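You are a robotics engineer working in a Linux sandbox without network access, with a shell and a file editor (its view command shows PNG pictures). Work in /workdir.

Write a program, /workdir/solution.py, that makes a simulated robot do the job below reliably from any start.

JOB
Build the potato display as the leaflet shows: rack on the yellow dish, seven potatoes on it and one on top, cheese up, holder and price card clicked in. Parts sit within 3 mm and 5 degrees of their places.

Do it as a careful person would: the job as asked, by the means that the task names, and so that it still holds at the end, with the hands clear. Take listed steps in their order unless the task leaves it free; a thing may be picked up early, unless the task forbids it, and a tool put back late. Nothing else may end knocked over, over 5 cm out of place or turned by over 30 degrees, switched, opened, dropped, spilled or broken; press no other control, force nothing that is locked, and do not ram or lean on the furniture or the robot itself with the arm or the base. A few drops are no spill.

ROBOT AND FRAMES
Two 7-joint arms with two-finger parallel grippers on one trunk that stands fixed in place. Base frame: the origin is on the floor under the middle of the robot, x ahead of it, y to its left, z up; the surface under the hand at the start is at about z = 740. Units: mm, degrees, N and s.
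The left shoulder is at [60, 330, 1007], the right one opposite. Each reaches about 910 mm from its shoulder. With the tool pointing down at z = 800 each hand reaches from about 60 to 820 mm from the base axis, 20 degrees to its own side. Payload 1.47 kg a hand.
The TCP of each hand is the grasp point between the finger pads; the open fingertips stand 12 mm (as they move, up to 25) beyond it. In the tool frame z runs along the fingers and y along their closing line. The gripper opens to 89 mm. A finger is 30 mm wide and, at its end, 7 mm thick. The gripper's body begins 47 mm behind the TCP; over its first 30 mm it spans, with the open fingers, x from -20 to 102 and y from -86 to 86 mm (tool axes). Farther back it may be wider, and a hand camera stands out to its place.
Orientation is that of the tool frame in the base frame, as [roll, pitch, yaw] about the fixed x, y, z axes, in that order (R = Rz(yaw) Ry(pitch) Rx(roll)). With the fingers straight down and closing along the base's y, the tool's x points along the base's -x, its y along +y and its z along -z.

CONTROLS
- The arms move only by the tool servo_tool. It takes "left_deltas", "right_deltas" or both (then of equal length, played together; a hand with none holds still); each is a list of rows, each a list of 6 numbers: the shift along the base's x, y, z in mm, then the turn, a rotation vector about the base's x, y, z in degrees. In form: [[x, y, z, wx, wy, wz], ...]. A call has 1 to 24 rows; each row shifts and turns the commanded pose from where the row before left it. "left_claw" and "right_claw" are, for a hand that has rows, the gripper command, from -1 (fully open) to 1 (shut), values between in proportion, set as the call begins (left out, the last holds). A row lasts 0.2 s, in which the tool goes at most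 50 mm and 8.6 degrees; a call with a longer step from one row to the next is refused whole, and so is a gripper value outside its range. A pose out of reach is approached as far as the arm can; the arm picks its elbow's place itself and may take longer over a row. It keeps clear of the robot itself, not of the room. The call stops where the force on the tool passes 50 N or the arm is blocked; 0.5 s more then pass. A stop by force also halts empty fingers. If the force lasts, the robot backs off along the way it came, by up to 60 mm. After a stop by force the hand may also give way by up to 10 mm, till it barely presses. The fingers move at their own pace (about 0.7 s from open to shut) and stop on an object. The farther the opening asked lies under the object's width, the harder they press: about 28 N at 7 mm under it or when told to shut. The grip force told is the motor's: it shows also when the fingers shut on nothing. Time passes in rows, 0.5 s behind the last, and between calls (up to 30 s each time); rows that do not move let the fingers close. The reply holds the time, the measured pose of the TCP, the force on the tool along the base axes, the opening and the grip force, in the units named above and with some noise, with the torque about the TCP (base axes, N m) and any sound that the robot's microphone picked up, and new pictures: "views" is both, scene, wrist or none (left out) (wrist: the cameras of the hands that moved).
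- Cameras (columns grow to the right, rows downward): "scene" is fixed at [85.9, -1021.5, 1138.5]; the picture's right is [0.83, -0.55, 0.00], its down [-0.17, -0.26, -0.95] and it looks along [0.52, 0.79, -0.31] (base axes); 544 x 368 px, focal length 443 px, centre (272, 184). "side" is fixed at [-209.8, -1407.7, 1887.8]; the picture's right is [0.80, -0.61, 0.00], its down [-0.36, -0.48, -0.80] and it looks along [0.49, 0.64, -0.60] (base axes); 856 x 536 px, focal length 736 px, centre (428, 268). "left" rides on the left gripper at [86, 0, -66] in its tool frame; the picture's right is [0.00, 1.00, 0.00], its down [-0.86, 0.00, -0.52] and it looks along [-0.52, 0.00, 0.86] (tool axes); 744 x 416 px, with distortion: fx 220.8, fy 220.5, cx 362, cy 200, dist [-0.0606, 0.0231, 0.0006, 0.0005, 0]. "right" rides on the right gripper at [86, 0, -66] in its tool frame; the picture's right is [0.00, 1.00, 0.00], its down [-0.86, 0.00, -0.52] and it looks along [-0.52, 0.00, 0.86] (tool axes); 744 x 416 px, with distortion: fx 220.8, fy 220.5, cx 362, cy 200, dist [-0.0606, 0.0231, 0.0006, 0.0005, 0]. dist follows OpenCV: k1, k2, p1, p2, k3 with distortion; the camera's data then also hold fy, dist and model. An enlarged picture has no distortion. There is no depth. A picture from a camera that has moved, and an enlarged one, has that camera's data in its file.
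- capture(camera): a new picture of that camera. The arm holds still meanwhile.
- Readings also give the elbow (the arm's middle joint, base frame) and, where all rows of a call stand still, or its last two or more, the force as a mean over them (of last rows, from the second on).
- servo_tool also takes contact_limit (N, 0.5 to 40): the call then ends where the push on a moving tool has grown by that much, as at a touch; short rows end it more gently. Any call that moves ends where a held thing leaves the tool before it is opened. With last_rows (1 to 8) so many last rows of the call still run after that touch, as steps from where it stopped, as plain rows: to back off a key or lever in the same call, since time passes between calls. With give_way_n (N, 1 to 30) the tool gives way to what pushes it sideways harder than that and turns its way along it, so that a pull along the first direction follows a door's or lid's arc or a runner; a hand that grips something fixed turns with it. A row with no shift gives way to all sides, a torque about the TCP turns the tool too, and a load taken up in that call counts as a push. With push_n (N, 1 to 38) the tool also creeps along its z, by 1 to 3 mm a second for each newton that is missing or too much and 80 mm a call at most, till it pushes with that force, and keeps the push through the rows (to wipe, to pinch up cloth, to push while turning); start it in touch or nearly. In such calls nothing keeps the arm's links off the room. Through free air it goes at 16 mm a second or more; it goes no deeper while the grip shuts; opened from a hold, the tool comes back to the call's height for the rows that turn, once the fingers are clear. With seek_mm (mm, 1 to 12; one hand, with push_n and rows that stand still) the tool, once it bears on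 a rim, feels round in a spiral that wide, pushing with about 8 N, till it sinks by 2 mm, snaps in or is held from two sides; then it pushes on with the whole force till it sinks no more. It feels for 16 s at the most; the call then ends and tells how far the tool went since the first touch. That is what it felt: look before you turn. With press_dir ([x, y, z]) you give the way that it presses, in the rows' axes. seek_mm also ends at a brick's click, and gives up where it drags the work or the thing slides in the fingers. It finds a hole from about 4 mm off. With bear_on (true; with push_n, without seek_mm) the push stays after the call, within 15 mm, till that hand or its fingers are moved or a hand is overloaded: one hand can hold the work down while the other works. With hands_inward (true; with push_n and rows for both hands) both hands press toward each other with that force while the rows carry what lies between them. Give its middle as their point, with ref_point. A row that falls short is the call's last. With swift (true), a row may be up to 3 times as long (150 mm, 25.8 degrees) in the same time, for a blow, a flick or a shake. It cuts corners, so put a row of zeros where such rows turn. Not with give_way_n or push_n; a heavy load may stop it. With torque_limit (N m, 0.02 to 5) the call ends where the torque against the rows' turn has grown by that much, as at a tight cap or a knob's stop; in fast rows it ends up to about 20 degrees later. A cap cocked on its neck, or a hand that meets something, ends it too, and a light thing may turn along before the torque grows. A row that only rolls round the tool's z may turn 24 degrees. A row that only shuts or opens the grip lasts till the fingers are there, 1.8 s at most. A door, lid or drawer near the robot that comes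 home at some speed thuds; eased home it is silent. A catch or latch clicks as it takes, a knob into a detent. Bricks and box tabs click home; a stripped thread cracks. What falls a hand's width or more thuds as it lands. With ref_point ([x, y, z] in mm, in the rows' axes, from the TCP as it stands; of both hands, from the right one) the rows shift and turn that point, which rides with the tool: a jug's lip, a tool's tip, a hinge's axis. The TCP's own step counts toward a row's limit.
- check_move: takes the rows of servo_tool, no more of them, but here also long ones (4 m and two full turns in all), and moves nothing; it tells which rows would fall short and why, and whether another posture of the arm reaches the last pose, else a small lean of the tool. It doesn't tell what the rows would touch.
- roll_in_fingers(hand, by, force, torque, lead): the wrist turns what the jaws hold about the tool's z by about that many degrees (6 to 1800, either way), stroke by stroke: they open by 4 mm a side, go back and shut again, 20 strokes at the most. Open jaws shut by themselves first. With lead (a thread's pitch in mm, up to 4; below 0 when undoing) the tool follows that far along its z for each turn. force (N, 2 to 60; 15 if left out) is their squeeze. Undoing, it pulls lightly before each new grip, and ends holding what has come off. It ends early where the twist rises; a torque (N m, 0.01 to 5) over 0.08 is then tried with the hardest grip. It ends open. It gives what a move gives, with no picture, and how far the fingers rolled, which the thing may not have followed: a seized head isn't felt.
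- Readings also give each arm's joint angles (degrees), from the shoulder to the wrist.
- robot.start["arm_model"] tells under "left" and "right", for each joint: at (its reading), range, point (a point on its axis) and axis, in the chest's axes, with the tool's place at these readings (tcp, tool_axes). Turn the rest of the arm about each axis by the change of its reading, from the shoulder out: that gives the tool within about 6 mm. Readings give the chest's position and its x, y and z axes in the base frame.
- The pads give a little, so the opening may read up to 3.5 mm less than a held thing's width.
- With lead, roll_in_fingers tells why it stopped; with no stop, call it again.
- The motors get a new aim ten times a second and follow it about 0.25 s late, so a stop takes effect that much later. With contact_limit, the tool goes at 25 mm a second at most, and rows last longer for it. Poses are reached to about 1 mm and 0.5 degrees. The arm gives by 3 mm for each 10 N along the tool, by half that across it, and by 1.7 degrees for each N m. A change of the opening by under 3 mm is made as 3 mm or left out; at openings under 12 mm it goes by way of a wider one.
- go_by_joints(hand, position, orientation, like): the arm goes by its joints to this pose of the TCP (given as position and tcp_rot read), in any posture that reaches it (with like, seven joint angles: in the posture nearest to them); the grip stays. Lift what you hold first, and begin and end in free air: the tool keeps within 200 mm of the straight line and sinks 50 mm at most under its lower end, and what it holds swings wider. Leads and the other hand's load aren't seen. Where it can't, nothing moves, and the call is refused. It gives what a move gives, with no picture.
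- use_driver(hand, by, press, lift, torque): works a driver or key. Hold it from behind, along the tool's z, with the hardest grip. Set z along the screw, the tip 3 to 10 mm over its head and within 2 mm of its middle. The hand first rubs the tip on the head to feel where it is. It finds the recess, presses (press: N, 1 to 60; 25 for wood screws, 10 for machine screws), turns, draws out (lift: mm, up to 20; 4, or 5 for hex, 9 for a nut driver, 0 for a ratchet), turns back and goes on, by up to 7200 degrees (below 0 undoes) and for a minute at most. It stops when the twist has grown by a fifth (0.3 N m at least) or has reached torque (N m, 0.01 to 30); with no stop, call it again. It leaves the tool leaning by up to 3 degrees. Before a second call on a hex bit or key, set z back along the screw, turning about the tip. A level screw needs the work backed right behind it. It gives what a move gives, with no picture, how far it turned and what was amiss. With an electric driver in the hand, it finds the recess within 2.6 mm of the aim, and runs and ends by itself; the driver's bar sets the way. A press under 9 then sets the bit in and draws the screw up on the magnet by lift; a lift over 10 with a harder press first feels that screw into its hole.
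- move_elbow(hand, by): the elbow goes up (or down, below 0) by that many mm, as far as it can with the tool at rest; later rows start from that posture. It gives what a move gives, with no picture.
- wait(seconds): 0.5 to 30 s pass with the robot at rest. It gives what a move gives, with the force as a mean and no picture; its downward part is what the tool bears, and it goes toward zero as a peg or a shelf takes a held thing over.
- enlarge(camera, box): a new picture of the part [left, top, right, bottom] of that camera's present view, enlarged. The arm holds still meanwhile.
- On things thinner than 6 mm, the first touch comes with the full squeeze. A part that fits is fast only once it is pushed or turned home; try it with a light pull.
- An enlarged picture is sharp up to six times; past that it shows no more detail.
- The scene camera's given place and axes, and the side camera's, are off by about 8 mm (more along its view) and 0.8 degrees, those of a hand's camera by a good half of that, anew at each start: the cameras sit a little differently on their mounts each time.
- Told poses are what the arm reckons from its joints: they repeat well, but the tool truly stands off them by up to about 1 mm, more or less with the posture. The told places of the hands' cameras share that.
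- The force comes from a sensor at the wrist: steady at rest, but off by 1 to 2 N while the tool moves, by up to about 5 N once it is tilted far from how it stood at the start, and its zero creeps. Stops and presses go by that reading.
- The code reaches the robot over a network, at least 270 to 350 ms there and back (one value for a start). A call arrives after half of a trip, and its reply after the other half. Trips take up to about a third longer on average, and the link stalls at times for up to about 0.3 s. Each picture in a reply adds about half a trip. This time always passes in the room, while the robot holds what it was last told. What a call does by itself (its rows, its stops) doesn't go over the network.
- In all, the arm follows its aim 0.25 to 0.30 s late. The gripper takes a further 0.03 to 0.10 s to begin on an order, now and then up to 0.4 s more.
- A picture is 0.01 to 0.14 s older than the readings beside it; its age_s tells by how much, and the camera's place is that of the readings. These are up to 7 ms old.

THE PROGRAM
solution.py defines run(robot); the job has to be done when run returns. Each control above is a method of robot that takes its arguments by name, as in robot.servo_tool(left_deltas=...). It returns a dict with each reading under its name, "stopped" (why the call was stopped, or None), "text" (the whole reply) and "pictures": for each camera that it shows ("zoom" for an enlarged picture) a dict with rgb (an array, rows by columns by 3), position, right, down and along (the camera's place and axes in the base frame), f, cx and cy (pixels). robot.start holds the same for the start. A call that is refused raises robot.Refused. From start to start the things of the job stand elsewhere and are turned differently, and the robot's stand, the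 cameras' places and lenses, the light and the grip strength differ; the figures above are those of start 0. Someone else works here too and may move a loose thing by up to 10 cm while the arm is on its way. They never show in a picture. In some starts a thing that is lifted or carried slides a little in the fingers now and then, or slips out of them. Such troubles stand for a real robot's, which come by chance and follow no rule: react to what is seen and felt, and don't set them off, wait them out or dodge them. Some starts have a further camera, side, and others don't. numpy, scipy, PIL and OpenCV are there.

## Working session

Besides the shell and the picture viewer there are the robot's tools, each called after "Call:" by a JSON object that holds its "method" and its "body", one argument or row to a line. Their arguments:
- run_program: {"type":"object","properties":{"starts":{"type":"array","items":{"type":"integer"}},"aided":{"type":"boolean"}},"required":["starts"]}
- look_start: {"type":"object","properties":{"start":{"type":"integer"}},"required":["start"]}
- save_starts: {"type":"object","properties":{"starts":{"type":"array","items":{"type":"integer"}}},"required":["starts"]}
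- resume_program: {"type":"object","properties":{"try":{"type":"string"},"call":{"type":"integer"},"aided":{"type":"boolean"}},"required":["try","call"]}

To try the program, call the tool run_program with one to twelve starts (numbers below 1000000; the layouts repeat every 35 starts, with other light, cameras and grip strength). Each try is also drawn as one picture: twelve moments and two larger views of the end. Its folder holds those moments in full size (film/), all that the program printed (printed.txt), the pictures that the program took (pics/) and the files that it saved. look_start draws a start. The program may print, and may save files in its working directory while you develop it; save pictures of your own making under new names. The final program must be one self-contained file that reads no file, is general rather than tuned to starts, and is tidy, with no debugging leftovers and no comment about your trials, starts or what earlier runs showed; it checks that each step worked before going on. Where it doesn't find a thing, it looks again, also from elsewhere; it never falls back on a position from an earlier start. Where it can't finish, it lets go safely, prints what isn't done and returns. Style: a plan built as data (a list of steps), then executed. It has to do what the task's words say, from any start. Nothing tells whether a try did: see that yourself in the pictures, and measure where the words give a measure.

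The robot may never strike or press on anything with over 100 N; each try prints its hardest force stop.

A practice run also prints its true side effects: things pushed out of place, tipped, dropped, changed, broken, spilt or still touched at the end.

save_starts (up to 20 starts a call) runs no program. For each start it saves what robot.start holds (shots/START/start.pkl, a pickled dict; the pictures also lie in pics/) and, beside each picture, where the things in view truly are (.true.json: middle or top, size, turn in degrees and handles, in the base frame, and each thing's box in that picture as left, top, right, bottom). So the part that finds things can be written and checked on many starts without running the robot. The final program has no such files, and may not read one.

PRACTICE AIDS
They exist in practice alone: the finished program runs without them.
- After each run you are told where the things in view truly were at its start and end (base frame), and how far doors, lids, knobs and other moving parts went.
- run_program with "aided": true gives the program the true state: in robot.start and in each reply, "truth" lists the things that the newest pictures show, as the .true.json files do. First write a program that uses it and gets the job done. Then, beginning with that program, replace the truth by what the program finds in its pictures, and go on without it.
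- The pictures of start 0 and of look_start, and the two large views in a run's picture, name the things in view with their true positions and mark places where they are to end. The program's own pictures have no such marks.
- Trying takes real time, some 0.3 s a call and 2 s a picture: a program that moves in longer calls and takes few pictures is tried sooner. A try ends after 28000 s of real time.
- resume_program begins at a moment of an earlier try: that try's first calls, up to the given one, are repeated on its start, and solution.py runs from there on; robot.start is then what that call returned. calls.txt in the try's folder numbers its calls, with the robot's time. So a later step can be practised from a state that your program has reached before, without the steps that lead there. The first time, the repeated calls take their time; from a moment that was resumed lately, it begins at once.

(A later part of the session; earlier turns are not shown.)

Call:
{"method": "resume_program", "body": {
  "try": "018_start53",
  "call": 558,
  "aided": true
}}

```text
start 53: the program ran to its end; ended at 4624 s after 2152 calls; force stops 5, the hardest at 50 N; side effects: none; picture: runs/038_start53/film.png
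truly, at the start (base frame, mm): square yellow dish middle [597.0, -293.0, 776.0], turned 177.0 degrees; potato rack middle [592.0, -632.0, 765.0], turned 46.0 degrees; cheese potato middle [452.0, -73.0, 764.0], turned -178.0 degrees; cheese potato middle [453.0, 13.0, 764.0], turned 175.0 degrees; cheese potato middle [452.0, 96.0, 764.0], turned 0.0 degrees; cheese potato middle [550.0, -74.0, 764.0], turned 179.0 degrees; cheese potato middle [549.0, 8.0, 764.0], turned -5.0 degrees; cheese potato middle [552.0, 98.0, 764.0], turned -176.0 degrees; cheese potato middle [646.0, -79.0, 764.0], turned 3.0 degrees; cheese potato middle [649.0, 10.0, 764.0], turned 177.0 degrees; card holder middle [839.0, -455.0, 811.0], turned -104.0 degrees; cheese potato price card middle [813.0, -567.0, 781.0], turned -104.0 degrees; dark baking tray middle [550.0, 10.0, 746.0], turned -91.0 degrees; uncapped kale pouch middle [557.0, 300.0, 806.0], turned -87.0 degrees; uncapped kale pouch middle [627.0, 300.0, 806.0], turned -92.0 degrees; uncapped kale pouch middle [697.0, 300.0, 806.0], turned -89.0 degrees
truly, at the end (base frame, mm): square yellow dish middle [597.0, -293.0, 776.0], turned 177.0 degrees; potato rack middle [597.0, -292.0, 820.0], turned -94.0 degrees; cheese potato middle [662.0, -343.0, 835.0], turned -93.0 degrees; cheese potato middle [595.0, -291.0, 874.0], turned -94.0 degrees; cheese potato middle [595.0, -291.0, 835.0], turned -93.0 degrees; cheese potato middle [668.0, -248.0, 835.0], turned -94.0 degrees; cheese potato middle [591.0, -368.0, 835.0], turned -94.0 degrees; cheese potato middle [522.0, -335.0, 835.0], turned -93.0 degrees; cheese potato middle [601.0, -214.0, 835.0], turned -94.0 degrees; cheese potato middle [528.0, -240.0, 835.0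], turned -93.0 degrees; card holder middle [704.0, -298.0, 881.0], turned -93.0 degrees; cheese potato price card middle [720.0, -677.0, 741.0], turned -123.0 degrees; uncapped carrot pouch middle [557.0, 420.0, 806.0], turned -93.0 degrees; pizza box inner wall middle [472.0, -871.0, 741.0], turned to 0.0 degrees (shut 90.0, open 0.0); uncapped kale pouch middle [557.0, 300.0, 806.0], turned -87.0 degrees; pizza box left front ear middle [583.0, -925.0, 741.0], turned to -0.0 degrees (shut 90.0, open 0.0)
truly, parts that move: pizza box inner wall turns from 90 (shut) to 0 (open) degrees: 0 at the start, 0 to 0 on the way, 0 at the end; pizza box wall top turns from 90 (shut) to 0 (open) degrees: -0 at the start, -0 to -0 on the way, -0 at the end; pizza box front wall turns from 90 (shut) to 0 (open) degrees: -0 at the start, -0 to -0 on the way, -0 at the end; pizza box right front ear turns from 90 (shut) to 0 (open) degrees: -0 at the start, -0 to -0 on the way, -0 at the end; pizza box left front ear turns from 90 (shut) to 0 (open) degrees: -0 at the start, -0 to -0 on the way, -0 at the end
```

```bash
cd /workdir; grep -v "see_outline\|see_dish\|see_rack\|WRIST$\|joints\|see_table_edge" runs/038_start53/log.txt | sed 's/findfallen_rz see_lying_card//; s/findblock_rz//' | awk '/DRAG/{printf " %s", $0; next} {printf "\n%s", substr($0,1,110)}' | sed 's/  */ /g' | head -90
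```

```text
 001_ see_block (774.9 -487.7 768.0 yaw -121.5 tilt 0.0) 0.92 T(774 -489 754 yaw -121 tilt 0)
== DROP 0 (749.3 -539.7 780.1 yaw -122.3 tilt 4.9)
 003_ see_block (774.3 -488.8 768.0 yaw -121.3 tilt 0.0) 0.73 T(774 -489 754 yaw -121 tilt 0)
 standing None
 005_ (706.0 -504.2 757.0 yaw 58.5 tilt 26.5) 1.00 T(706 -505 756 yaw -121 tilt 116) DRAG to [ 637. -544.] spin 61
 007_ None -1.00 T(706 -506 756 yaw -121 tilt 116)
 009_ (706.0 -504.6 756.7 yaw 58.5 tilt 26.4) 1.00 T(706 -506 756 yaw -121 tilt 116) DRAG to [ 637. -545.] spin 61
 010_ None -1.00 T(706 -506 756 yaw -121 tilt 115)
 012_ (705.3 -504.8 756.5 yaw 58.6 tilt 26.3) 1.00 T(706 -506 756 yaw -121 tilt 115) DRAG to [ 636. -545.] spin 61
 013_ None -1.00 T(706 -506 756 yaw -121 tilt 115)
 015_ (705.1 -505.1 756.8 yaw 58.6 tilt 26.2) 1.00 T(706 -506 756 yaw -121 tilt 115) DRAG to [ 636. -545.] spin 61
 016_ None -1.00 T(705 -506 756 yaw -122 tilt 115)
 018_ (704.1 -505.0 756.4 yaw 58.5 tilt 25.9) 1.00 T(705 -506 756 yaw -122 tilt 115) DRAG to [ 635. -545.] spin 61
 019_ None -1.00 T(704 -506 756 yaw -121 tilt 115)
 021_ (703.8 -505.3 756.3 yaw 58.5 tilt 25.8) 1.00 T(704 -506 756 yaw -121 tilt 115) DRAG to [ 635. -545.] spin 61
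 022_ None -1.00 T(704 -506 756 yaw -121 tilt 115)
 024_ (703.5 -505.4 756.2 yaw 58.6 tilt 25.7) 1.00 T(704 -506 756 yaw -121 tilt 115) DRAG to [ 634. -545.] spin 61
 025_ None -1.00 T(704 -507 756 yaw -121 tilt 115)
 027_ (703.1 -505.6 756.0 yaw 58.6 tilt 25.6) 1.00 T(704 -507 756 yaw -121 tilt 115) DRAG to [ 634. -546.] spin 61
 028_ None -1.00 T(703 -507 755 yaw -121 tilt 115)
 030_ (702.9 -506.0 756.2 yaw 58.5 tilt 25.5) 1.00 T(703 -507 755 yaw -121 tilt 115) DRAG to [ 634. -546.] spin 61
 031_ None -1.00 T(703 -507 755 yaw -121 tilt 114)
 033_ (702.1 -506.2 756.0 yaw 58.6 tilt 25.4) 1.00 T(703 -507 755 yaw -121 tilt 114) DRAG to [ 633. -546.] spin 61
 034_ None -1.00 T(702 -507 755 yaw -121 tilt 114)
 036_ (701.8 -506.3 756.0 yaw 58.7 tilt 25.3) 1.00 T(702 -507 755 yaw -121 tilt 114) DRAG to [ 633. -546.] spin 61
 037_ None -1.00 T(702 -508 755 yaw -121 tilt 114)
 039_ (701.3 -506.5 756.1 yaw 58.5 tilt 25.1) 1.00 T(702 -508 755 yaw -121 tilt 114) DRAG to [ 632. -547.] spin 61
 040_ None -1.00 T(701 -508 755 yaw -121 tilt 114)
 042_ (700.9 -506.9 756.0 yaw 58.5 tilt 25.1) 1.00 T(701 -508 755 yaw -121 tilt 114) DRAG to [ 632. -547.] spin 61
 043_ None -1.00 T(701 -508 755 yaw -122 tilt 114)
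 045_ (700.2 -507.5 755.7 yaw 58.3 tilt 25.0) 1.00 T(701 -508 755 yaw -122 tilt 114) DRAG to [ 631. -548.] spin 61
 046_ None -1.00 T(700 -509 755 yaw -122 tilt 114)
 048_ (699.7 -508.0 755.8 yaw 58.2 tilt 25.0) 1.00 T(700 -509 755 yaw -122 tilt 114) DRAG to [ 630. -548.] spin 62
 049_ None -1.00 T(699 -509 755 yaw -122 tilt 114)
 051_ (698.7 -508.4 755.7 yaw 58.4 tilt 24.8) 1.00 T(699 -509 755 yaw -122 tilt 114) DRAG to [ 629. -548.] spin 61
 052_ (658.5 -500.1 741.7 yaw 81.2 tilt 0.2) 1.00 T(659 -501 741 yaw -99 tilt 90) DRAG to [ 619. -569.] spin 23
 053_ (627.2 -557.1 741.4 yaw 96.8 tilt 0.2) 1.00 T(628 -558 741 yaw -83 tilt 90) DRAG to [ 298. -635.] spin -3
 054_ (538.2 -572.7 741.3 yaw 93.7 tilt 1.1) 1.00 T(539 -574 741 yaw -86 tilt 90) DRAG to [ 298. -635.] spin 2
 055_ (450.3 -592.8 741.4 yaw 94.4 tilt 1.0) 1.00 T(451 -593 741 yaw -86 tilt 90) DRAG to [ 298. -635.] spin 1
 056_ (364.4 -614.5 741.3 yaw 95.3 tilt 1.0) 1.00 T(365 -615 741 yaw -85 tilt 90) DRAG to [ 298. -635.] spin -0
 057_ (307.3 -631.3 741.4 yaw 96.5 tilt 0.9) 1.00 T(308 -632 741 yaw -84 tilt 90) DRAG to [ 225. -635.] spin -2
 058_ (235.3 -632.6 741.5 yaw 95.6 tilt 0.9) 1.00 T(236 -633 741 yaw -84 tilt 90) DRAG to [ 208. -635.] spin -1
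 059_ (213.2 -637.2 741.4 yaw 95.9 tilt 0.8) 1.00 T(214 -637 741 yaw -84 tilt 90) DRAG to [ 208. -635.] spin -1
 060_ (210.7 -637.0 741.6 yaw 94.9 tilt 0.8) 1.00 T(211 -638 741 yaw -85 tilt 90)
== DROP 1 (741.4 -540.7 797.1 yaw -121.0 tilt 5.4)
 061_ see_block (776.0 -488.4 768.0 yaw -121.1 tilt 0.0) 0.77 T(776 -489 754 yaw -121 tilt 0)
 standing None
 063_ (783.6 -571.2 756.7 yaw -120.9 tilt 26.0) 1.00 T(784 -572 756 yaw -121 tilt 116) DRAG to [ 824. -640.] spin -90
 065_ None -1.00 T(784 -572 756 yaw -121 tilt 116)
 067_ (783.3 -571.2 756.8 yaw -120.9 tilt 25.9) 1.00 T(784 -572 756 yaw -121 tilt 116) DRAG to [ 823. -640.] spin -90
 068_ None -1.00 T(784 -572 756 yaw -121 tilt 115)
 070_ (783.6 -571.3 756.4 yaw -120.9 tilt 25.8) 1.00 T(784 -572 756 yaw -121 tilt 115) DRAG to [ 824. -641.] spin -90
 071_ None -1.00 T(784 -572 756 yaw -121 tilt 116)
 073_ (783.6 -571.2 756.6 yaw -120.9 tilt 25.9) 1.00 T(784 -572 756 yaw -121 tilt 116) DRAG to [ 824. -640.] spin -90
 074_ None -1.00 T(784 -572 756 yaw -121 tilt 116)
 076_ (783.4 -571.2 756.8 yaw -121.0 tilt 25.9) 1.00 T(784 -572 756 yaw -121 tilt 116) DRAG to [ 823. -640.] spin -90
 077_ None -1.00 T(783 -572 756 yaw -121 tilt 116)
 079_ (783.2 -571.3 756.8 yaw -121.0 tilt 25.9) 1.00 T(783 -572 756 yaw -121 tilt 116) DRAG to [ 823. -641.] spin -90
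 ! #586 dragcard 1856s r [820.0, -631.7, 767.8] [-0.3, -2.8, 2.5] 19.6 [-27, 68, 6, 70, -8, -8, 0] stopped 
 080_ None -1.00 T(784 -572 756 yaw -121 tilt 115)
 082_ (783.6 -571.2 756.7 yaw -121.0 tilt 25.8) 1.00 T(784 -572 756 yaw -121 tilt 115) DRAG to [ 824. -640.] spin -90
 083_ None -1.00 T(784 -572 756 yaw -121 tilt 115)
 085_ (783.4 -571.5 756.4 yaw -121.0 tilt 25.7) 1.00 T(784 -572 756 yaw -121 tilt 115) DRAG to [ 823. -641.] spin -90
 086_ None -1.00 T(784 -573 756 yaw -121 tilt 115)
 088_ (784.0 -571.7 756.5 yaw -121.0 tilt 25.5) 1.00 T(784 -573 756 yaw -121 tilt 115) DRAG to [ 824. -641.] spin -90
 089_ None -1.00 T(784 -573 756 yaw -121 tilt 115)
 091_ (783.7 -571.9 756.6 yaw -121.0 tilt 25.5) 1.00 T(784 -573 756 yaw -121 tilt 115) DRAG to [ 824. -641.] spin -90
 092_ None -1.00 T(784 -573 756 yaw -121 tilt 115)
 094_ (783.7 -571.7 756.4 yaw -121.1 tilt 25.5) 1.00 T(784 -573 756 yaw -121 tilt 115) DRAG to [ 824. -641.] spin -90
 095_ None -1.00 T(784 -573 756 yaw -121 tilt 115)
 097_ (783.4 -572.1 756.4 yaw -121.1 tilt 25.5) 1.00 T(784 -573 756 yaw -121 tilt 115) DRAG to [ 823. -641.] spin -90
 098_ None -1.00 T(784 -573 756 yaw -121 tilt 115)
 100_ (783.6 -571.8 756.5 yaw -121.1 tilt 25.4) 1.00 T(784 -573 756 yaw -121 tilt 115) DRAG to [ 824. -641.] spin -90
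 101_ None -1.00 T(784 -573 756 yaw -121 tilt 115)
 103_ (783.9 -572.1 756.4 yaw -121.1 tilt 25.3) 1.00 T(784 -573 756 yaw -121 tilt 115) DRAG to [ 824. -641.] spin -90
 104_ None -1.00 T(784 -573 756 yaw -121 tilt 115)
 106_ (783.8 -572.0 756.6 yaw -121.1 tilt 25.4) 1.00 T(784 -573 756 yaw -121 tilt 115) DRAG to [ 824. -641.] spin -90
 107_ None -1.00 T(784 -573 756 yaw -121 tilt 115)
 109_ (783.7 -572.0 756.2 yaw -121.2 tilt 25.4) 1.00 T(784 -573 756 yaw -121 tilt 115) DRAG to [ 824. -641.] spin -90
 110_ None -1.00 T(784 -573 756 yaw -121 tilt 115)
 112_ (783.6 -571.9 756.4 yaw -121.2 tilt 25.3) 1.00 T(784 -573 756 yaw -121 tilt 115) DRAG to [ 824. -641.] spin -90
 113_ None -1.00 T(784 -573 756 yaw -121 tilt 115)
 115_ (783.7 -571.9 756.5 yaw -121.2 tilt 25.3) 1.00 T(784 -573 756 yaw -121 tilt 115) DRAG to [ 824. -641.] spin -90
 116_ None -1.00 T(784 -573 756 yaw -121 tilt 115)
 118_ (783.8 -572.1 756.1 yaw -121.2 tilt 25.2) 1.00 T(784 -573 756 yaw -121 tilt 115) DRAG to [ 824. -641.] spin -90
 119_ None -1.00 T(784 -573 756 yaw -121 tilt 115)
 121_ (783.4 -572.0 756.5 yaw -121.3 tilt 25.2) 1.00 T(784 -573 756 yaw -121 tilt 115) DRAG to [ 823. -641.] spin -90
 122_ None -1.00 T(784 -573 756 yaw -121 tilt 115)
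 124_ (783.6 -572.0 756.3 yaw -121.2 tilt 25.2) 1.00 T(784 -573 756 yaw -121 tilt 115) DRAG to [ 824. -641.] spin -90
```

```bash
cd /workdir/dev; ls -la; wc -l p*.py; cat mk.sh; cat res.sh; ls ../runs | tail -5
```

```text
total 1996
drwxr-xr-x 2 agent agent    4096 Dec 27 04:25 .
drwxr-xr-x 7 agent agent    4096 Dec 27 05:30 ..
-rw-r--r-- 1 agent agent    1428 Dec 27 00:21 align.py
-rw-r--r-- 1 agent agent    4018 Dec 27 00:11 base0.py
-rw-r--r-- 1 agent agent    3460 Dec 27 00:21 bundle.npz
-rw-r--r-- 1 agent agent    3235 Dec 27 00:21 bundle.py
-rw-r--r-- 1 agent agent   10487 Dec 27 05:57 dbg.py
-rw-r--r-- 1 agent agent    1184 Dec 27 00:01 e1.py
-rw-r--r-- 1 agent agent    1390 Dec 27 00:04 e2.py
-rw-r--r-- 1 agent agent    1160 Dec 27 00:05 e3.py
-rw-r--r-- 1 agent agent     857 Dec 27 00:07 e4.py
-rw-r--r-- 1 agent agent    2040 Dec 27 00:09 e5.py
-rw-r--r-- 1 agent agent    1753 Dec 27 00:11 e6.py
-rw-r--r-- 1 agent agent    3317 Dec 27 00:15 e7.py
-rw-r--r-- 1 agent agent    2910 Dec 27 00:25 e8.py
-rw-r--r-- 1 agent agent     290 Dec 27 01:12 ed.py
-rw-r--r-- 1 agent agent     732 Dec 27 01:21 hist.py
-rw-r--r-- 1 agent agent    1027 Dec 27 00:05 kin.py
-rw-r--r-- 1 agent agent    2600 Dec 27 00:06 leaf.py
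-rw-r--r-- 1 agent agent     200 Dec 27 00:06 leafH0.npy
-rw-r--r-- 1 agent agent 1725769 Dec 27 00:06 leaf_rect.png
-rw-r--r-- 1 agent agent    2445 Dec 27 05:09 lib.py
-rwxr-xr-x 1 agent agent     334 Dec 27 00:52 mk.sh
-rw-r--r-- 1 agent agent    2336 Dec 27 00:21 model.npy
-rw-r--r-- 1 agent agent    4332 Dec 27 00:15 motion0.py
-rw-r--r-- 1 agent agent    3353 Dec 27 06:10 p0_head.py
-rw-r--r-- 1 agent agent    4062 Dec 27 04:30 p1_geom.py
-rw-r--r-- 1 agent agent    5988 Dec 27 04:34 p2_potato.py
-rw-r--r-- 1 agent agent     635 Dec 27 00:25 p3_calib.py
-rw-r--r-- 1 agent agent    6616 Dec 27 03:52 p3_edges.py
-rw-r--r-- 1 agent agent    6521 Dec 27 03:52 p4_rack.py
-rw-r--r-- 1 agent agent    8811 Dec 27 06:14 p4_sign.py
-rw-r--r-- 1 agent agent   11095 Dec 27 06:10 p5_hand.py
-rw-r--r-- 1 agent agent    5579 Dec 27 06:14 p5_moves.py
-rw-r--r-- 1 agent agent   43730 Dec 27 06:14 p6_job.py
-rw-r--r-- 1 agent agent    2292 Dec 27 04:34 p7_plan.py
-rwxr-xr-x 1 agent agent      81 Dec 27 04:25 py
-rw-r--r-- 1 agent agent    1130 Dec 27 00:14 reach.py
-rw-r--r-- 1 agent agent    1070 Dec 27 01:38 rep.py
-rwxr-xr-x 1 agent agent     203 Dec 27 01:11 res.sh
-rw-r--r-- 1 agent agent     950 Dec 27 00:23 specks.txt
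-rw-r--r-- 1 agent agent    1265 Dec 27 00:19 spk.py
-rw-r--r-- 1 agent agent     675 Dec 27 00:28 t2.py
-rw-r--r-- 1 agent agent     945 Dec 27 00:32 t3.py
-rw-r--r-- 1 agent agent     430 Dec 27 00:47 t4.py
-rw-r--r-- 1 agent agent    1398 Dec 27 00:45 t5.py
-rw-r--r-- 1 agent agent     517 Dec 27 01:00 t6.py
-rw-r--r-- 1 agent agent     299 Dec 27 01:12 t7.py
-rw-r--r-- 1 agent agent     338 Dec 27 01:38 t8.py
-rw-r--r-- 1 agent agent    2182 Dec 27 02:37 t9.py
-rw-r--r-- 1 agent agent    2126 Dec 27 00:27 t_geo.py
-rw-r--r-- 1 agent agent    1386 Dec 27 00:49 t_plan.py
-rw-r--r-- 1 agent agent     771 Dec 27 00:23 t_pot.py
-rw-r--r-- 1 agent agent    1059 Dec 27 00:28 t_rack.py
-rw-r--r-- 1 agent agent     989 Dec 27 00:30 t_rack2.py
-rw-r--r-- 1 agent agent    1499 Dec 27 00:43 t_sign.py
-rw-r--r-- 1 agent agent    2150 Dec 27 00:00 util.py
   62 p0_head.py
  108 p1_geom.py
  120 p2_potato.py
   12 p3_calib.py
  148 p3_edges.py
  123 p4_rack.py
  170 p4_sign.py
  227 p5_hand.py
  120 p5_moves.py
  804 p6_job.py
   49 p7_plan.py
 1943 total
#!/bin/sh
cd /workdir/dev
ORDER="p0_head.py p1_geom.py p2_potato.py p3_calib.py p3_edges.py p4_rack.py p4_sign.py p5_hand.py p5_moves.py p6_job.py p7_plan.py"
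cat $ORDER "$@" > ../solution.py
python3 -m pyflakes ../solution.py 2>/dev/null | head; python3 -c "import ast;ast.parse(open('../solution.py').read())"; wc -l ../solution.py
#!/bin/sh
# res.sh RUN STEP : debug build that resumes from a saved state
cd /workdir/dev; f=$(ls ../runs/$1/state_$2_*.pkl); echo $f
./mk.sh dbg.py; echo "RESUME = '$(base64 -w0 $f)'" >> ../solution.py
034_start53
035_start70
036_start70
037_start70
038_start53
```

```bash
cd /workdir/dev; cat p0_head.py p1_geom.py
```

```text
import collections
import contextlib
import itertools

import cv2
import numpy as np
from numpy.linalg import inv, norm
from scipy.ndimage import gaussian_filter1d
from scipy.optimize import least_squares
from scipy.spatial import cKDTree
from scipy.spatial.transform import Rotation

SPECKS = np.array([
    (-29.10, -10.43, 1.13), (-26.98, 4.61, -0.56), (-26.58, 1.42, -0.73), (-25.06, 10.02, -0.39),
    (-23.79, -14.21, -0.33), (-22.75, 10.89, -1.10), (-19.91, 16.21, 0.17), (-19.79, -10.53, -1.53),
    (-17.23, 1.25, -0.74), (-15.44, -18.29, -0.93), (-14.97, 5.33, -0.46), (-12.78, 13.59, -1.05),
    (-11.20, -21.28, 0.15), (-11.20, 17.04, 0.01), (-10.70, 3.22, -0.03), (-6.97, 11.25, -0.71),
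    (-6.20, 7.87, 0.52), (-5.82, -12.51, -0.35), (-5.22, 12.42, -0.90), (-4.94, -7.53, 0.06),
    (-4.85, 10.79, -0.65), (-2.39, 18.46, -0.55), (-0.99, 16.00, -1.09), (-0.22, 13.31, -0.98),
    (3.14, -12.67, 0.07), (5.49, 18.26, -0.58), (6.74, -20.35, 0.75), (8.40, -6.05, 0.48),
    (10.96, 1.68, 0.94), (11.10, -1.01, 0.80), (11.66, -9.02, 0.01), (13.59, 11.51, -0.50),
    (15.22, -5.07, 0.64), (15.99, 2.47, 0.85), (18.25, 7.62, 0.10), (18.57, -6.66, 0.48),
    (20.98, -9.88, 1.74), (23.60, -6.00, 1.64), (27.82, 0.50, 1.50),
])

POTATO_GRIP, POTATO_HALF, POTATO_Z = (-0.7, -1.6, -5), (33.5, 26.5), 785
FREE_SPOTS = [*itertools.product((-88, -44, 0), (-75, -37, 0, 37)), *itertools.product((-215, -265), (-60, -20, -100, 20, -140, 60))]
PLACES = {'back right': (48, 70, 40.5), 'back left': (-48, 70, 40.5), 'right': (77, 0, 40.5), 'middle': (0, 0, 40.5),
          'left': (-77, 0, 40.5), 'front right': (48, -70, 40.5), 'front left': (-48, -70, 40.5), 'top': (0, 0, 80.5)}

TABLE_MIDDLE, TABLE_HALF, TABLE_Z = (600, -200), (420, 660), 740
DISH_HALF, SQUARENESS, RIM_Z = 135, 3.2, 811
RACK_HALF, PITCH, RACK_Z = 117.5, 235 / 19, 760
SOCKET = np.array([0, 108, 24])
BLOCK, BLOCK_Z = ((-115, -22, -28), (115, 22, 0)), 768
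BAR = (-48.5, -4.5, 115), (48.5, 4.5, 131)
BAR_FRONT = (-48.5, -4.5, 115), (48.5, -1, 131)
STEM = (-6, -1.5, 0), (6, 1.5, 115)
CARD = (-45, -1, 0), (45, 1, 70)

SHOULDERS = {'left': (60, 330, 1007), 'right': (60, -330, 1007)}
WRIST = (76, 247)
HAND_BALLS = [(0, 55, -55, 32), (0, -55, -55, 32), (0, 0, -70, 40), (86, 0, -66, 25), (-35, 0, -115, 32),
              (0, 0, -150, 42), (0, 0, -200, 42), (0, 0, -260, 45)]
CAMERA_CORNERS = [(102, -25, -47), (102, 25, -47)]
RACK_BALLS = [(117, 0, 15, 22), (-117, 0, 15, 22), (0, 108, 15, 12)]
SIGN_BALLS = [(x, 108, z, 8) for x in (-45, 0, 45) for z in (120, 155, 185)]
BLOCK_BALLS = [(x, 0, -22, 25) for x in range(-100, 101, 25)] + [(x, 0, 33, 18) for x in (28, 58, 88)]
REACH, EASY_REACH = 630, 555
OPEN = 88.7
HOOK_REACH = 112
ATTEMPTS = 6
VIEWPOINTS = [((600, -380, 1220), 26), ((680, -400, 1200), 15), ((580, -540, 1160), 10), ((620, -200, 1200), 20)]
LOOKOUTS = [(540, 150, 1130), (600, 60, 1100), (480, 260, 1130)]
TRAY_VIEWS = [(-45, 0, 430), (-170, -90, 400), (-130, 90, 400)]
OPEN_GROUND = list(itertools.product(range(400, 601, 40), (-590, -540, -640)))
FREE_EDGE, EDGE_VIEW = (230, -635), (300, -635, 1020)
LEVEL_POSTURE = (-103, 21, 0, 126, 48, 115, 113)
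CALIBRATION_VIEWS = [(-80, 0, 150, 0), (0, 20, 190, 90), (0, 20, 280, 0), (0, 20, 190, -90), (80, 0, 150, 0)]

AXES = ('x', 'y', 'z', 'roll', 'pitch', 'yaw')
FLAT, UPRIGHT = ('x', 'y', 'yaw'), ('x', 'z', 'pitch')


# ---------------------------------------------------------------- geometry

def turn(axis, degrees):
    return cv2.Rodrigues(np.radians(degrees) * np.eye(3)['xyz'.index(axis)])[0]


def frame(axes=np.eye(3), origin=(0, 0, 0)):
    pose = np.eye(4)
    pose[:3, :3], pose[:3, 3] = axes, origin
    return pose


def level(x, y, z, yaw=0):
    """An upright pose."""
    return frame(turn('z', yaw), (x, y, z))


def twist(values):
    """The pose given by three shifts and a rotation vector."""
    return frame(Rotation.from_rotvec(values[3:], degrees=True).as_matrix(), values[:3])


def shifted(pose, x=0, y=0, z=0):
    """The pose moved along the base's axes."""
    return level(x, y, z) @ pose


def apply(pose, points):
    return np.asarray(points, float) @ pose[:3, :3].T + pose[:3, 3]


def wrap(angle, period=360):
    return (angle + period / 2) % period - period / 2


def yaw_of(pose):
    return np.degrees(np.arctan2(pose[1, 0] - pose[0, 1], pose[0, 0] + pose[1, 1]))


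def tilt_of(pose):
    return np.degrees(np.arccos(np.clip(pose[2, 2], -1, 1)))


def upright(pose, z=None):
    return level(pose[0, 3], pose[1, 3], pose[2, 3] if z is None else z, yaw_of(pose))


def apart(a, b):
    """Level distance between two poses."""
    return norm(a[:2, 3] - b[:2, 3])


def angle_between(a, b):
    return np.degrees(Rotation.from_matrix(a[:3, :3].T @ b[:3, :3]).magnitude())


def line(start, end, count):
    return np.linspace(start, end, count)


class View:
    """A picture and the place of its camera."""

    def __init__(self, picture, mount=np.eye(4)):
        self.rgb = np.asarray(picture['rgb'])[..., :3].astype(np.float32)
        axes = np.array([picture['right'], picture['down'], picture['along']], float).T
        self.told = frame(Rotation.from_matrix(axes).as_matrix(), picture['position'])
        self.pose = self.told @ mount
        self.focal = np.array([picture['f'], picture.get('fy') or picture['f']], float)
        self.centre = np.array([picture['cx'], picture['cy']], float) - 0.5
        self.lens = np.zeros(5) if picture.get('dist') is None else np.array(picture['dist'], float)

    def project(self, points, camera=None):
        local = apply(inv(self.pose if camera is None else camera), points)
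        depth = np.maximum(local[..., 2], 1e-3)
        x, y = np.clip(local[..., 0] / depth, -9, 9), np.clip(local[..., 1] / depth, -9, 9)
        k1, k2, p1, p2, k3 = self.lens
        r2 = x * x + y * y
        gain = 1 + r2 * (k1 + r2 * (k2 + r2 * k3))
        bent = [x * gain + 2 * p1 * x * y + p2 * (r2 + 2 * x * x), y * gain + p1 * (r2 + 2 * y * y) + 2 * p2 * x * y]
        return np.stack(bent, -1) * self.focal + self.centre

    def rays(self, pixels):
        plain = ((np.asarray(pixels, float) - self.centre) / self.focal).reshape(-1, 1, 2)
        plain = cv2.undistortPointsIter(plain, np.eye(3), self.lens, None, None, (3, 30, 1e-8))
        return np.c_[plain.reshape(-1, 2), np.ones(len(plain))] @ self.pose[:3, :3].T

    def on_plane(self, rays, plane):
        """Where rays from the camera meet the x-y plane of a pose, in that pose's axes."""
        eye, rays = apply(inv(plane), self.pose[:3, 3]), rays @ plane[:3, :3]
        return eye[:2] - rays[:, :2] * eye[2] / rays[:, 2:]

    def scale(self, point):
        """Pixels to the millimetre at a point."""
        return self.focal[0] / max(apply(inv(self.pose), point)[2], 20)

    def sample(self, image, points):
        """The image's values at a 2-D array of points; NaN outside the picture."""
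        pixels = np.clip(self.project(points), -9, 9999).astype(np.float32)
        return cv2.remap(image.astype(np.float32), pixels, None, cv2.INTER_LINEAR, borderValue=(np.nan,) * 4)

    def plan(self, image, plane, half, step):
        """The image redrawn on a plane: rows along its x, columns along its y."""
        x, y = (np.arange(-h, h + step / 2, step) for h in half)
        grid = np.stack([*np.meshgrid(x, y, indexing='ij'), np.zeros((len(x), len(y)))], -1)
        return self.sample(image, apply(plane, grid))
```

```bash
cd /workdir/dev; cat p5_hand.py p5_moves.py
```

```text
# ---------------------------------------------------------------- the hands

class Trouble(Exception):
    """Something did not go as it should."""


def need(value, complaint):
    """Passes a result on, unless it is missing or false."""
    if value is None or value is False or value is np.False_:
        raise Trouble(complaint)
    return value


def tool(point, facing, tilt=0):
    """A tool pose: its camera's side faces that way, and its fingers lean that way from straight down."""
    return frame(turn('z', facing) @ turn('y', -tilt) @ np.diag([1.0, -1.0, -1.0]), point)


def facing_of(pose):
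    return np.degrees(np.arctan2(pose[1, 0] + pose[0, 1], pose[0, 0] - pose[1, 1]))


class Hand:
    """One arm with its gripper, its camera and what it holds."""

    def __init__(self, robot, name):
        self.robot, self.name, self.reply = robot, name, robot.start
        self.aim = self.pose
        model = robot.start['arm_model'][name]
        self.shoulder_sense = np.sign(model['axis'][0][2])
        self.wrist_sense = np.sign(np.dot(model['axis'][6], model['tool_axes'][2]))
        self.shoulder = np.array(SHOULDERS[name], float)
        self.lens = View(robot.start['pictures'][name])
        self.camera = inv(self.pose) @ self.lens.told
        self.mount = np.eye(4)
        self.load = self.source = self.load_width = None

    def read(self, key):
        return self.reply[self.name + '_' + key]

    @property
    def pose(self):
        return frame(Rotation.from_euler('xyz', self.read('tcp_rot'), degrees=True).as_matrix(), self.read('position'))

    @property
    def holds(self):
        return self.load is not None and self.read('width') > 0.85 * self.load_width - 0.6

    @property
    def twist(self):
        """How far the upper arm is turned about its length, or the forearm beyond what a leaning hand needs."""
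        angles = np.abs(self.read('joint angles'))
        return max(angles[2], angles[4] - 30)

    def bearing(self, pose):
        x, y = pose[:2, 3] - self.shoulder[:2]
        return np.degrees(np.arctan2(y, x))

    def wrist_turn(self, pose):
        return abs(wrap(self.bearing(pose) - facing_of(pose)))

    def stretch(self, pose):
        """How far the wrist joint is from the shoulder at a tool pose."""
        offset = apply(inv(pose), self.shoulder) + (0, 0, WRIST[1])
        return np.hypot(offset[2], norm(offset[:2]) - WRIST[0])

    def clearance(self, pose, balls):
        """How far the hand and its wrist stay from some balls (rows of x, y, z and radius) at a tool pose."""
        toward = apply(inv(pose), self.shoulder)[:2]
        body = np.array(HAND_BALLS + [(*(WRIST[0] * toward / norm(toward)), -WRIST[1], 65)])
        return (norm(apply(pose, body[:, :3])[:, None] - balls[:, :3], axis=-1) - body[:, 3:] - balls[:, 3]).min()

    def easiest(self, poses, ease=EASY_REACH):
        """The first pose that is reached with ease, else the one that stretches the arm least."""
        return min(poses, key=lambda pose: max(ease, self.stretch(pose)))

    def send(self, rows, width=None, **options):
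        if width is not None:
            options[self.name + '_claw'] = float(np.clip(1 - 2 * width / OPEN, -1, 1))
        self.reply = self.robot.servo_tool(**{self.name + '_deltas': np.array(rows, float).tolist()}, **options)
        if self.reply['stopped']:
            self.aim = self.pose
        return not self.reply['stopped']

    def path(self, goal, step, spin, pivot):
        """Poses from the present aim to the goal: the pivot goes straight, the wrist the way that its range allows."""
        swing = wrap(facing_of(goal) - facing_of(self.aim))
        wrist = self.wrist_sense * self.read('joint angles')[6] + wrap(self.bearing(goal) - self.bearing(self.aim))
        if abs(wrist - swing) > 165 and abs(swing) > 20:
            swing = min(swing, swing - np.sign(swing) * 360, key=lambda s: abs(wrist - s))
        axes = self.aim[:3, :3]
        lean = Rotation.from_matrix(turn('z', -swing) @ goal[:3, :3] @ axes.T).as_rotvec(degrees=True)
        start, end = apply(self.aim, pivot), apply(goal, pivot)
        count = int(np.ceil(max(1, norm(end - start) / step, (abs(swing) + norm(lean)) / spin)))
        return [frame(turn('z', swing * part) @ Rotation.from_rotvec(lean * part, degrees=True).as_matrix() @ axes,
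                      start + (end - start) * part) @ frame(origin=-np.array(pivot, float))
                for part in np.linspace(0, 1, count + 1)[1:]]

    def follow(self, poses, **options):
        """Goes through poses, a row for each; False where the arm was stopped."""
        rows = [[*(b[:3, 3] - a[:3, 3]), *Rotation.from_matrix(b[:3, :3] @ a[:3, :3].T).as_rotvec(degrees=True)]
                for a, b in zip([self.aim] + poses, poses)]
        if not all(self.send(rows[k:k + 24], **options) for k in range(0, len(rows), 24)):
            return False
        self.aim = poses[-1]
        return True

    def push(self, goal, step, force, **options):
        """Goes slowly toward a pose; False where it met that much resistance first."""
        return self.follow(self.path(goal, step, 2, (0, 0, 0)), contact_limit=force, **options)

    def go(self, goal, step=40, spin=8, pivot=(0, 0, 0), **options):
        """Goes straight to a pose in free air."""
        for _ in range(3):
            need(self.follow(self.path(goal, step, spin, pivot), **options), f'the {self.name} hand was stopped')
            for _ in range(2):
                if norm(self.pose[:3, 3] - goal[:3, 3]) < 5 and angle_between(self.pose, goal) < 3:
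                    return
                need(norm(self.read('contact_force')) < 15, f'the {self.name} hand has met something')
                self.pause()
            self.aim = self.pose
        raise Trouble(f'the {self.name} hand cannot get to where it should')

    def under(self, pose, height):
        """A pose raised to a height, or as far toward it as the arm reaches."""
        raised = [shifted(pose, z=rise) for rise in np.arange(height - pose[2, 3], 0, -10)]
        return self.easiest(raised + [pose], REACH)

    def rise(self, height, **options):
        if self.aim[2, 3] < height - 2:
            self.go(self.under(self.aim, height), **options)

    def drawn_in(self, pose, way):
        """A pose brought that much nearer to the shoulder."""
        return shifted(pose, *turn('z', self.bearing(pose)) @ (-way, 0, 0))

    def travel(self, goal, height, **options):
        """Goes up to a height, across, and down to the goal; nearer the shoulder where the straight way is out of reach."""
        self.rise(height, step=25)
        over = self.under(goal, height)
        excess = max(map(self.stretch, self.path(over, 40, 8, (0, 0, 0)))) - REACH - 12
        for pose in [self.drawn_in(self.aim, excess + 5), self.drawn_in(over, excess + 5), over] if excess > 0 else [over]:
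            self.go(pose, **options)
        if self.aim[2, 3] > goal[2, 3]:
            self.go(goal, step=25)

    def withdraw(self, height):
        """Draws back along the fingers and up to a height, coming in toward the shoulder where reach asks for it."""
        back = self.aim @ level(0, 0, -30 if self.aim[2, 3] < height else 0)
        for pose in (back, shifted(back, z=max(0, height - back[2, 3]))):
            self.go(self.easiest([self.drawn_in(pose, way) for way in range(0, 150, 5)], REACH), step=15)

    def settle(self, goal):
        """Goes to a pose close by and takes out what the arm is off."""
        for _ in range(3):
            self.go(goal, step=10, spin=2)
            self.pause()
            if norm(self.pose[:3, 3] - goal[:3, 3]) < 0.4 and angle_between(self.pose, goal) < 0.25:
                break
            self.aim = self.pose

    def swing(self, goal, like=None):
        """Goes to a pose by the joints; unless a posture is given, the elbow ends over the line from shoulder to hand."""
        bearing = self.bearing(goal)
        like = like or (self.shoulder_sense * bearing, -20, 0, 125, 0, 70, self.wrist_sense * wrap(bearing - facing_of(goal)))
        angles = Rotation.from_matrix(goal[:3, :3]).as_euler('xyz', degrees=True)
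        self.reply = self.robot.go_by_joints(hand=self.name, position=goal[:3, 3].tolist(), orientation=angles.tolist(),
                                             like=[float(angle) for angle in like])
        self.aim = self.pose

    def pause(self):
        self.send([[0] * 6])

    def take(self, thing, least, most, name):
        """Shuts the fingers on a thing whose width lies between two bounds."""
        self.send([[0] * 6] * 2, width=max(0, least - 8))
        need(least < self.read('width') < most, f'the fingers did not close on the {name}')
        self.load, self.source, self.load_width = inv(self.pose) @ thing, thing, self.read('width')
        self.load[1, 3] = (inv(self.aim) @ thing)[1, 3]

    def let_go(self, width):
        self.send([[0] * 6] * 2, width=width)
        self.load = None

    def carrying_to(self, pose):
        """The tool pose that puts what is held at a pose."""
        return pose @ inv(self.load)

    def slid(self, shift, pitch):
        """Poses that what is held may have slid to between the pads; each range is a span and a step."""
        return [pose @ self.load for pose in nearby(self.pose, x=shift, z=shift, pitch=pitch)]

    def seen_holding(self, pose, name):
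        self.load = inv(self.pose) @ need(pose, f'the {name} is not seen in the fingers')

    def eye_at(self, point, facing, tilt):
        """The tool pose that puts the camera at a point."""
        pose = tool((0, 0, 0), facing, tilt)
        return shifted(pose, *(np.array(point) - (pose @ self.camera)[:3, 3]))

    def eye_on(self, point, distance, facing, tilt):
        """The tool pose from which the camera looks at a point."""
        along = (tool((0, 0, 0), facing, tilt) @ self.camera)[:3, 2]
        return self.eye_at(np.array(point) - distance * along, facing, tilt)

    def eye_over(self, point, height):
        """A tool pose from which the camera sees a point from that far above, clear of the fingers."""
        return self.easiest([self.eye_at(point + (height * np.tan(np.radians(17 - tilt)), 0, height), 0, tilt)
                             for tilt in (0, 10, 20, 30)])

    def picture(self):
        self.pause()
        return View(self.robot.capture(camera=self.name)['pictures'][self.name], self.mount)

    def close_up(self, point, half):
        """An enlarged picture of what lies within that many millimetres of a point."""
        self.pause()
        camera = self.pose @ self.camera @ self.mount
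        corners = np.array(point) + half * np.r_[np.eye(3)[:2], -np.eye(3)[:2]] @ camera[:3, :3].T
        pixels = self.lens.project(corners, camera)
        size = np.array(self.lens.rgb.shape[1::-1])
        low = np.clip(pixels.min(0), 0, size - 60)
        high = np.clip(pixels.max(0), low + 60, size)
        box = [int(value) for value in (*low, *high)]
        return View(self.robot.enlarge(camera=self.name, box=box)['pictures']['zoom'], self.mount)


# ---------------------------------------------------------------- grips and ways of sliding things

RACK_SEAT, HOLDER_SEAT, CARD_SEAT = level(0, 0, 4), level(0, 107.5, 0), level(0, 0, 119)
BLOCK_ENDS = [(x, y, 0) for x in (-115, 115) for y in (-22, 22)]
BLOCK_AND_HAND = outline(loop([(-115, 22, 0), (115, 22, 0), (115, -22, 0), (86, -80, 0), (-86, -80, 0), (-115, -22, 0)]), 25)
Grip = collections.namedtuple('Grip', 'hand spin tilt width')
PARKING = {'left': tool((400, 400, 1080), 0, 10), 'right': tool((440, -420, 1080), 0, 10)}


def tab_grip(rack, tab, side):
    return rack @ tool((tab * RACK_HALF, 0, 30), side * 90)


def stands(potato):
    return tilt_of(potato) < 30


def stance(potato):
    """A level pose at a potato's grip point; x runs along the potato or, if it has fallen, the way its cheese looks."""
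    heading = yaw_of(potato) if stands(potato) else np.degrees(np.arctan2(potato[1, 2], potato[0, 2]))
    return level(*apply(potato, POTATO_GRIP), heading)


def potato_grips(potato, left, right):
    """Ways to take a potato, the best first: hand, turn from the potato's stance, tilt and opening."""
    if stands(potato):
        ways = [(hand, spins, tilt, width) for spins, width in (((0, 180), 65), ((90, 270), 82), ((45, 135, 225, 315), 80))
                for hand, tilt in ((right, 0), (left, 0), (left, 20), (right, 20), (left, 35))]
    else:
        holds = [(0, -10), (0, 10), (180, 0), (180, 25)] if tilt_of(potato) < 120 else [(0, -20)]
        ways = [(hand, (spin,), tilt, 86) for spin, tilt in holds for hand in (right, left)]
    for hand, spins, tilt, width in ways:
        for spin in sorted(spins, key=lambda spin: hand.wrist_turn(stance(potato) @ tool((0, 0, 0), spin))):
            yield Grip(hand, spin, tilt, width)


def clear_of(potatoes, points):
    """Whether all points lie a little outside the outlines of those potatoes that reach up to them."""
    return all(norm(apply(inv(stance(potato)), points)[:, :2] / POTATO_HALF, axis=1).min() > 1.12
               for potato in potatoes if potato[2, 3] > points[:, 2].min() - 20)


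def stem_grip(holder, tilt):
    return upright(holder) @ tool((0, -8, 86), 90, tilt)


def card_grip(card, tilt):
    return card @ tool((0, 0, 73), 180, tilt)


def card_seat(rack):
    return rack @ HOLDER_SEAT @ CARD_SEAT


def arc(start, end, stride):
    """Level poses after the start up to the end, every step like the one before, as a pushed thing goes."""
    gap = inv(start) @ end
    count = int(np.ceil(max(1, norm(gap[:2, 3]) / stride, abs(yaw_of(gap)) / 4)))
    spin = yaw_of(gap) / count
    shift = np.linalg.solve(sum(turn('z', spin * k) for k in range(count)), (*gap[:2, 3], 0))
    return [start @ np.linalg.matrix_power(level(*shift, spin), k + 1) for k in range(count)]


def plan_draw(block, in_reach, room_at):
    """Where to draw the block to, on a short arc along which there is much room."""
    plans = []
    for slip, spin in itertools.product(np.linspace(-0.3, 0.3, 7), np.linspace(-3.5, 3.5, 15)):
        pose, room = block, 45
        for count in range(45):
            if in_reach(pose):
                plans.append((10 * count + 200 * abs(slip) + abs(spin) * count - 8 * room, pose))
                break
            pose = pose @ level(10 * slip, -10, 0, spin)
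            room = min(room, room_at(pose))
            if room < 0:
                break
    return min(plans, key=lambda plan: plan[0])[1] if plans else None


def plan_shove(hand, thing, home, fingertips, tilts):
    """Tool poses that push a thing away from the robot to its home, leaning no more than the arm's reach asks."""
    poses = [thing @ level(0, -14, 0), thing] + arc(thing, home, 6)
    first, last = (min(tilts, key=lambda tilt: max(REACH - 15, hand.stretch(pose @ tool(fingertips, 90, tilt))))
                   for pose in (poses[0], home))
    return [pose @ tool(fingertips, 90, tilt) for pose, tilt in zip(poses, np.linspace(first, max(first, last), len(poses)))]


def ring(centre, radius):
    return [centre + radius * turn('z', angle)[:, 0] for angle in range(0, 360, 30)]


def plan_route(start, goal, corners, room_at):
    """The first stop on a short way to a goal that keeps out of tight places, by way of some corners if need be."""
    def toll(a, b):
        return norm(b - a) * np.mean(1 + (np.minimum(room_at(line(a, b, 25)), 0) / 8) ** 2)

    routes = [[start, *first, *stops, goal] for first in [()] + [(point,) for point in ring(start, 80)]
              for count in range(3) for stops in itertools.permutations(corners, count)]
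    route = min(routes, key=lambda route: sum(map(toll, route, route[1:])) + 10 * len(route))
    return next((stop for stop in route[1:] if norm(stop - start) > 25), goal)


def fingertips_on(point, facing, tilt):
    """The tool pose at which nearly shut fingers touch a level face at a point."""
    return tool(point, facing, tilt) @ level(15 * np.sign(tilt), 0, -25)


def neck_grip(lying):
    """The grip on a lying holder's stem, just under the bar, from which it can be set in."""
    return upright(lying, TABLE_Z) @ fingertips_on((0, -18, 0), 90, -30)


def lying_grips(lying):
    """Grips on a lying holder's bar or stem that serve to carry it elsewhere, the more upright first."""
    holds = [((x, 0, 0), facing) for x in (-30, 30) for facing in (0, 180)]
    holds += [((0, y, 0), facing) for y in (-30, -55) for facing in (90, -90)]
    return [fingertips_on((*apply(lying, point)[:2], TABLE_Z), yaw_of(lying) + facing, tilt)
            for tilt in (0, 20, 35, 50) for point, facing in holds]
```

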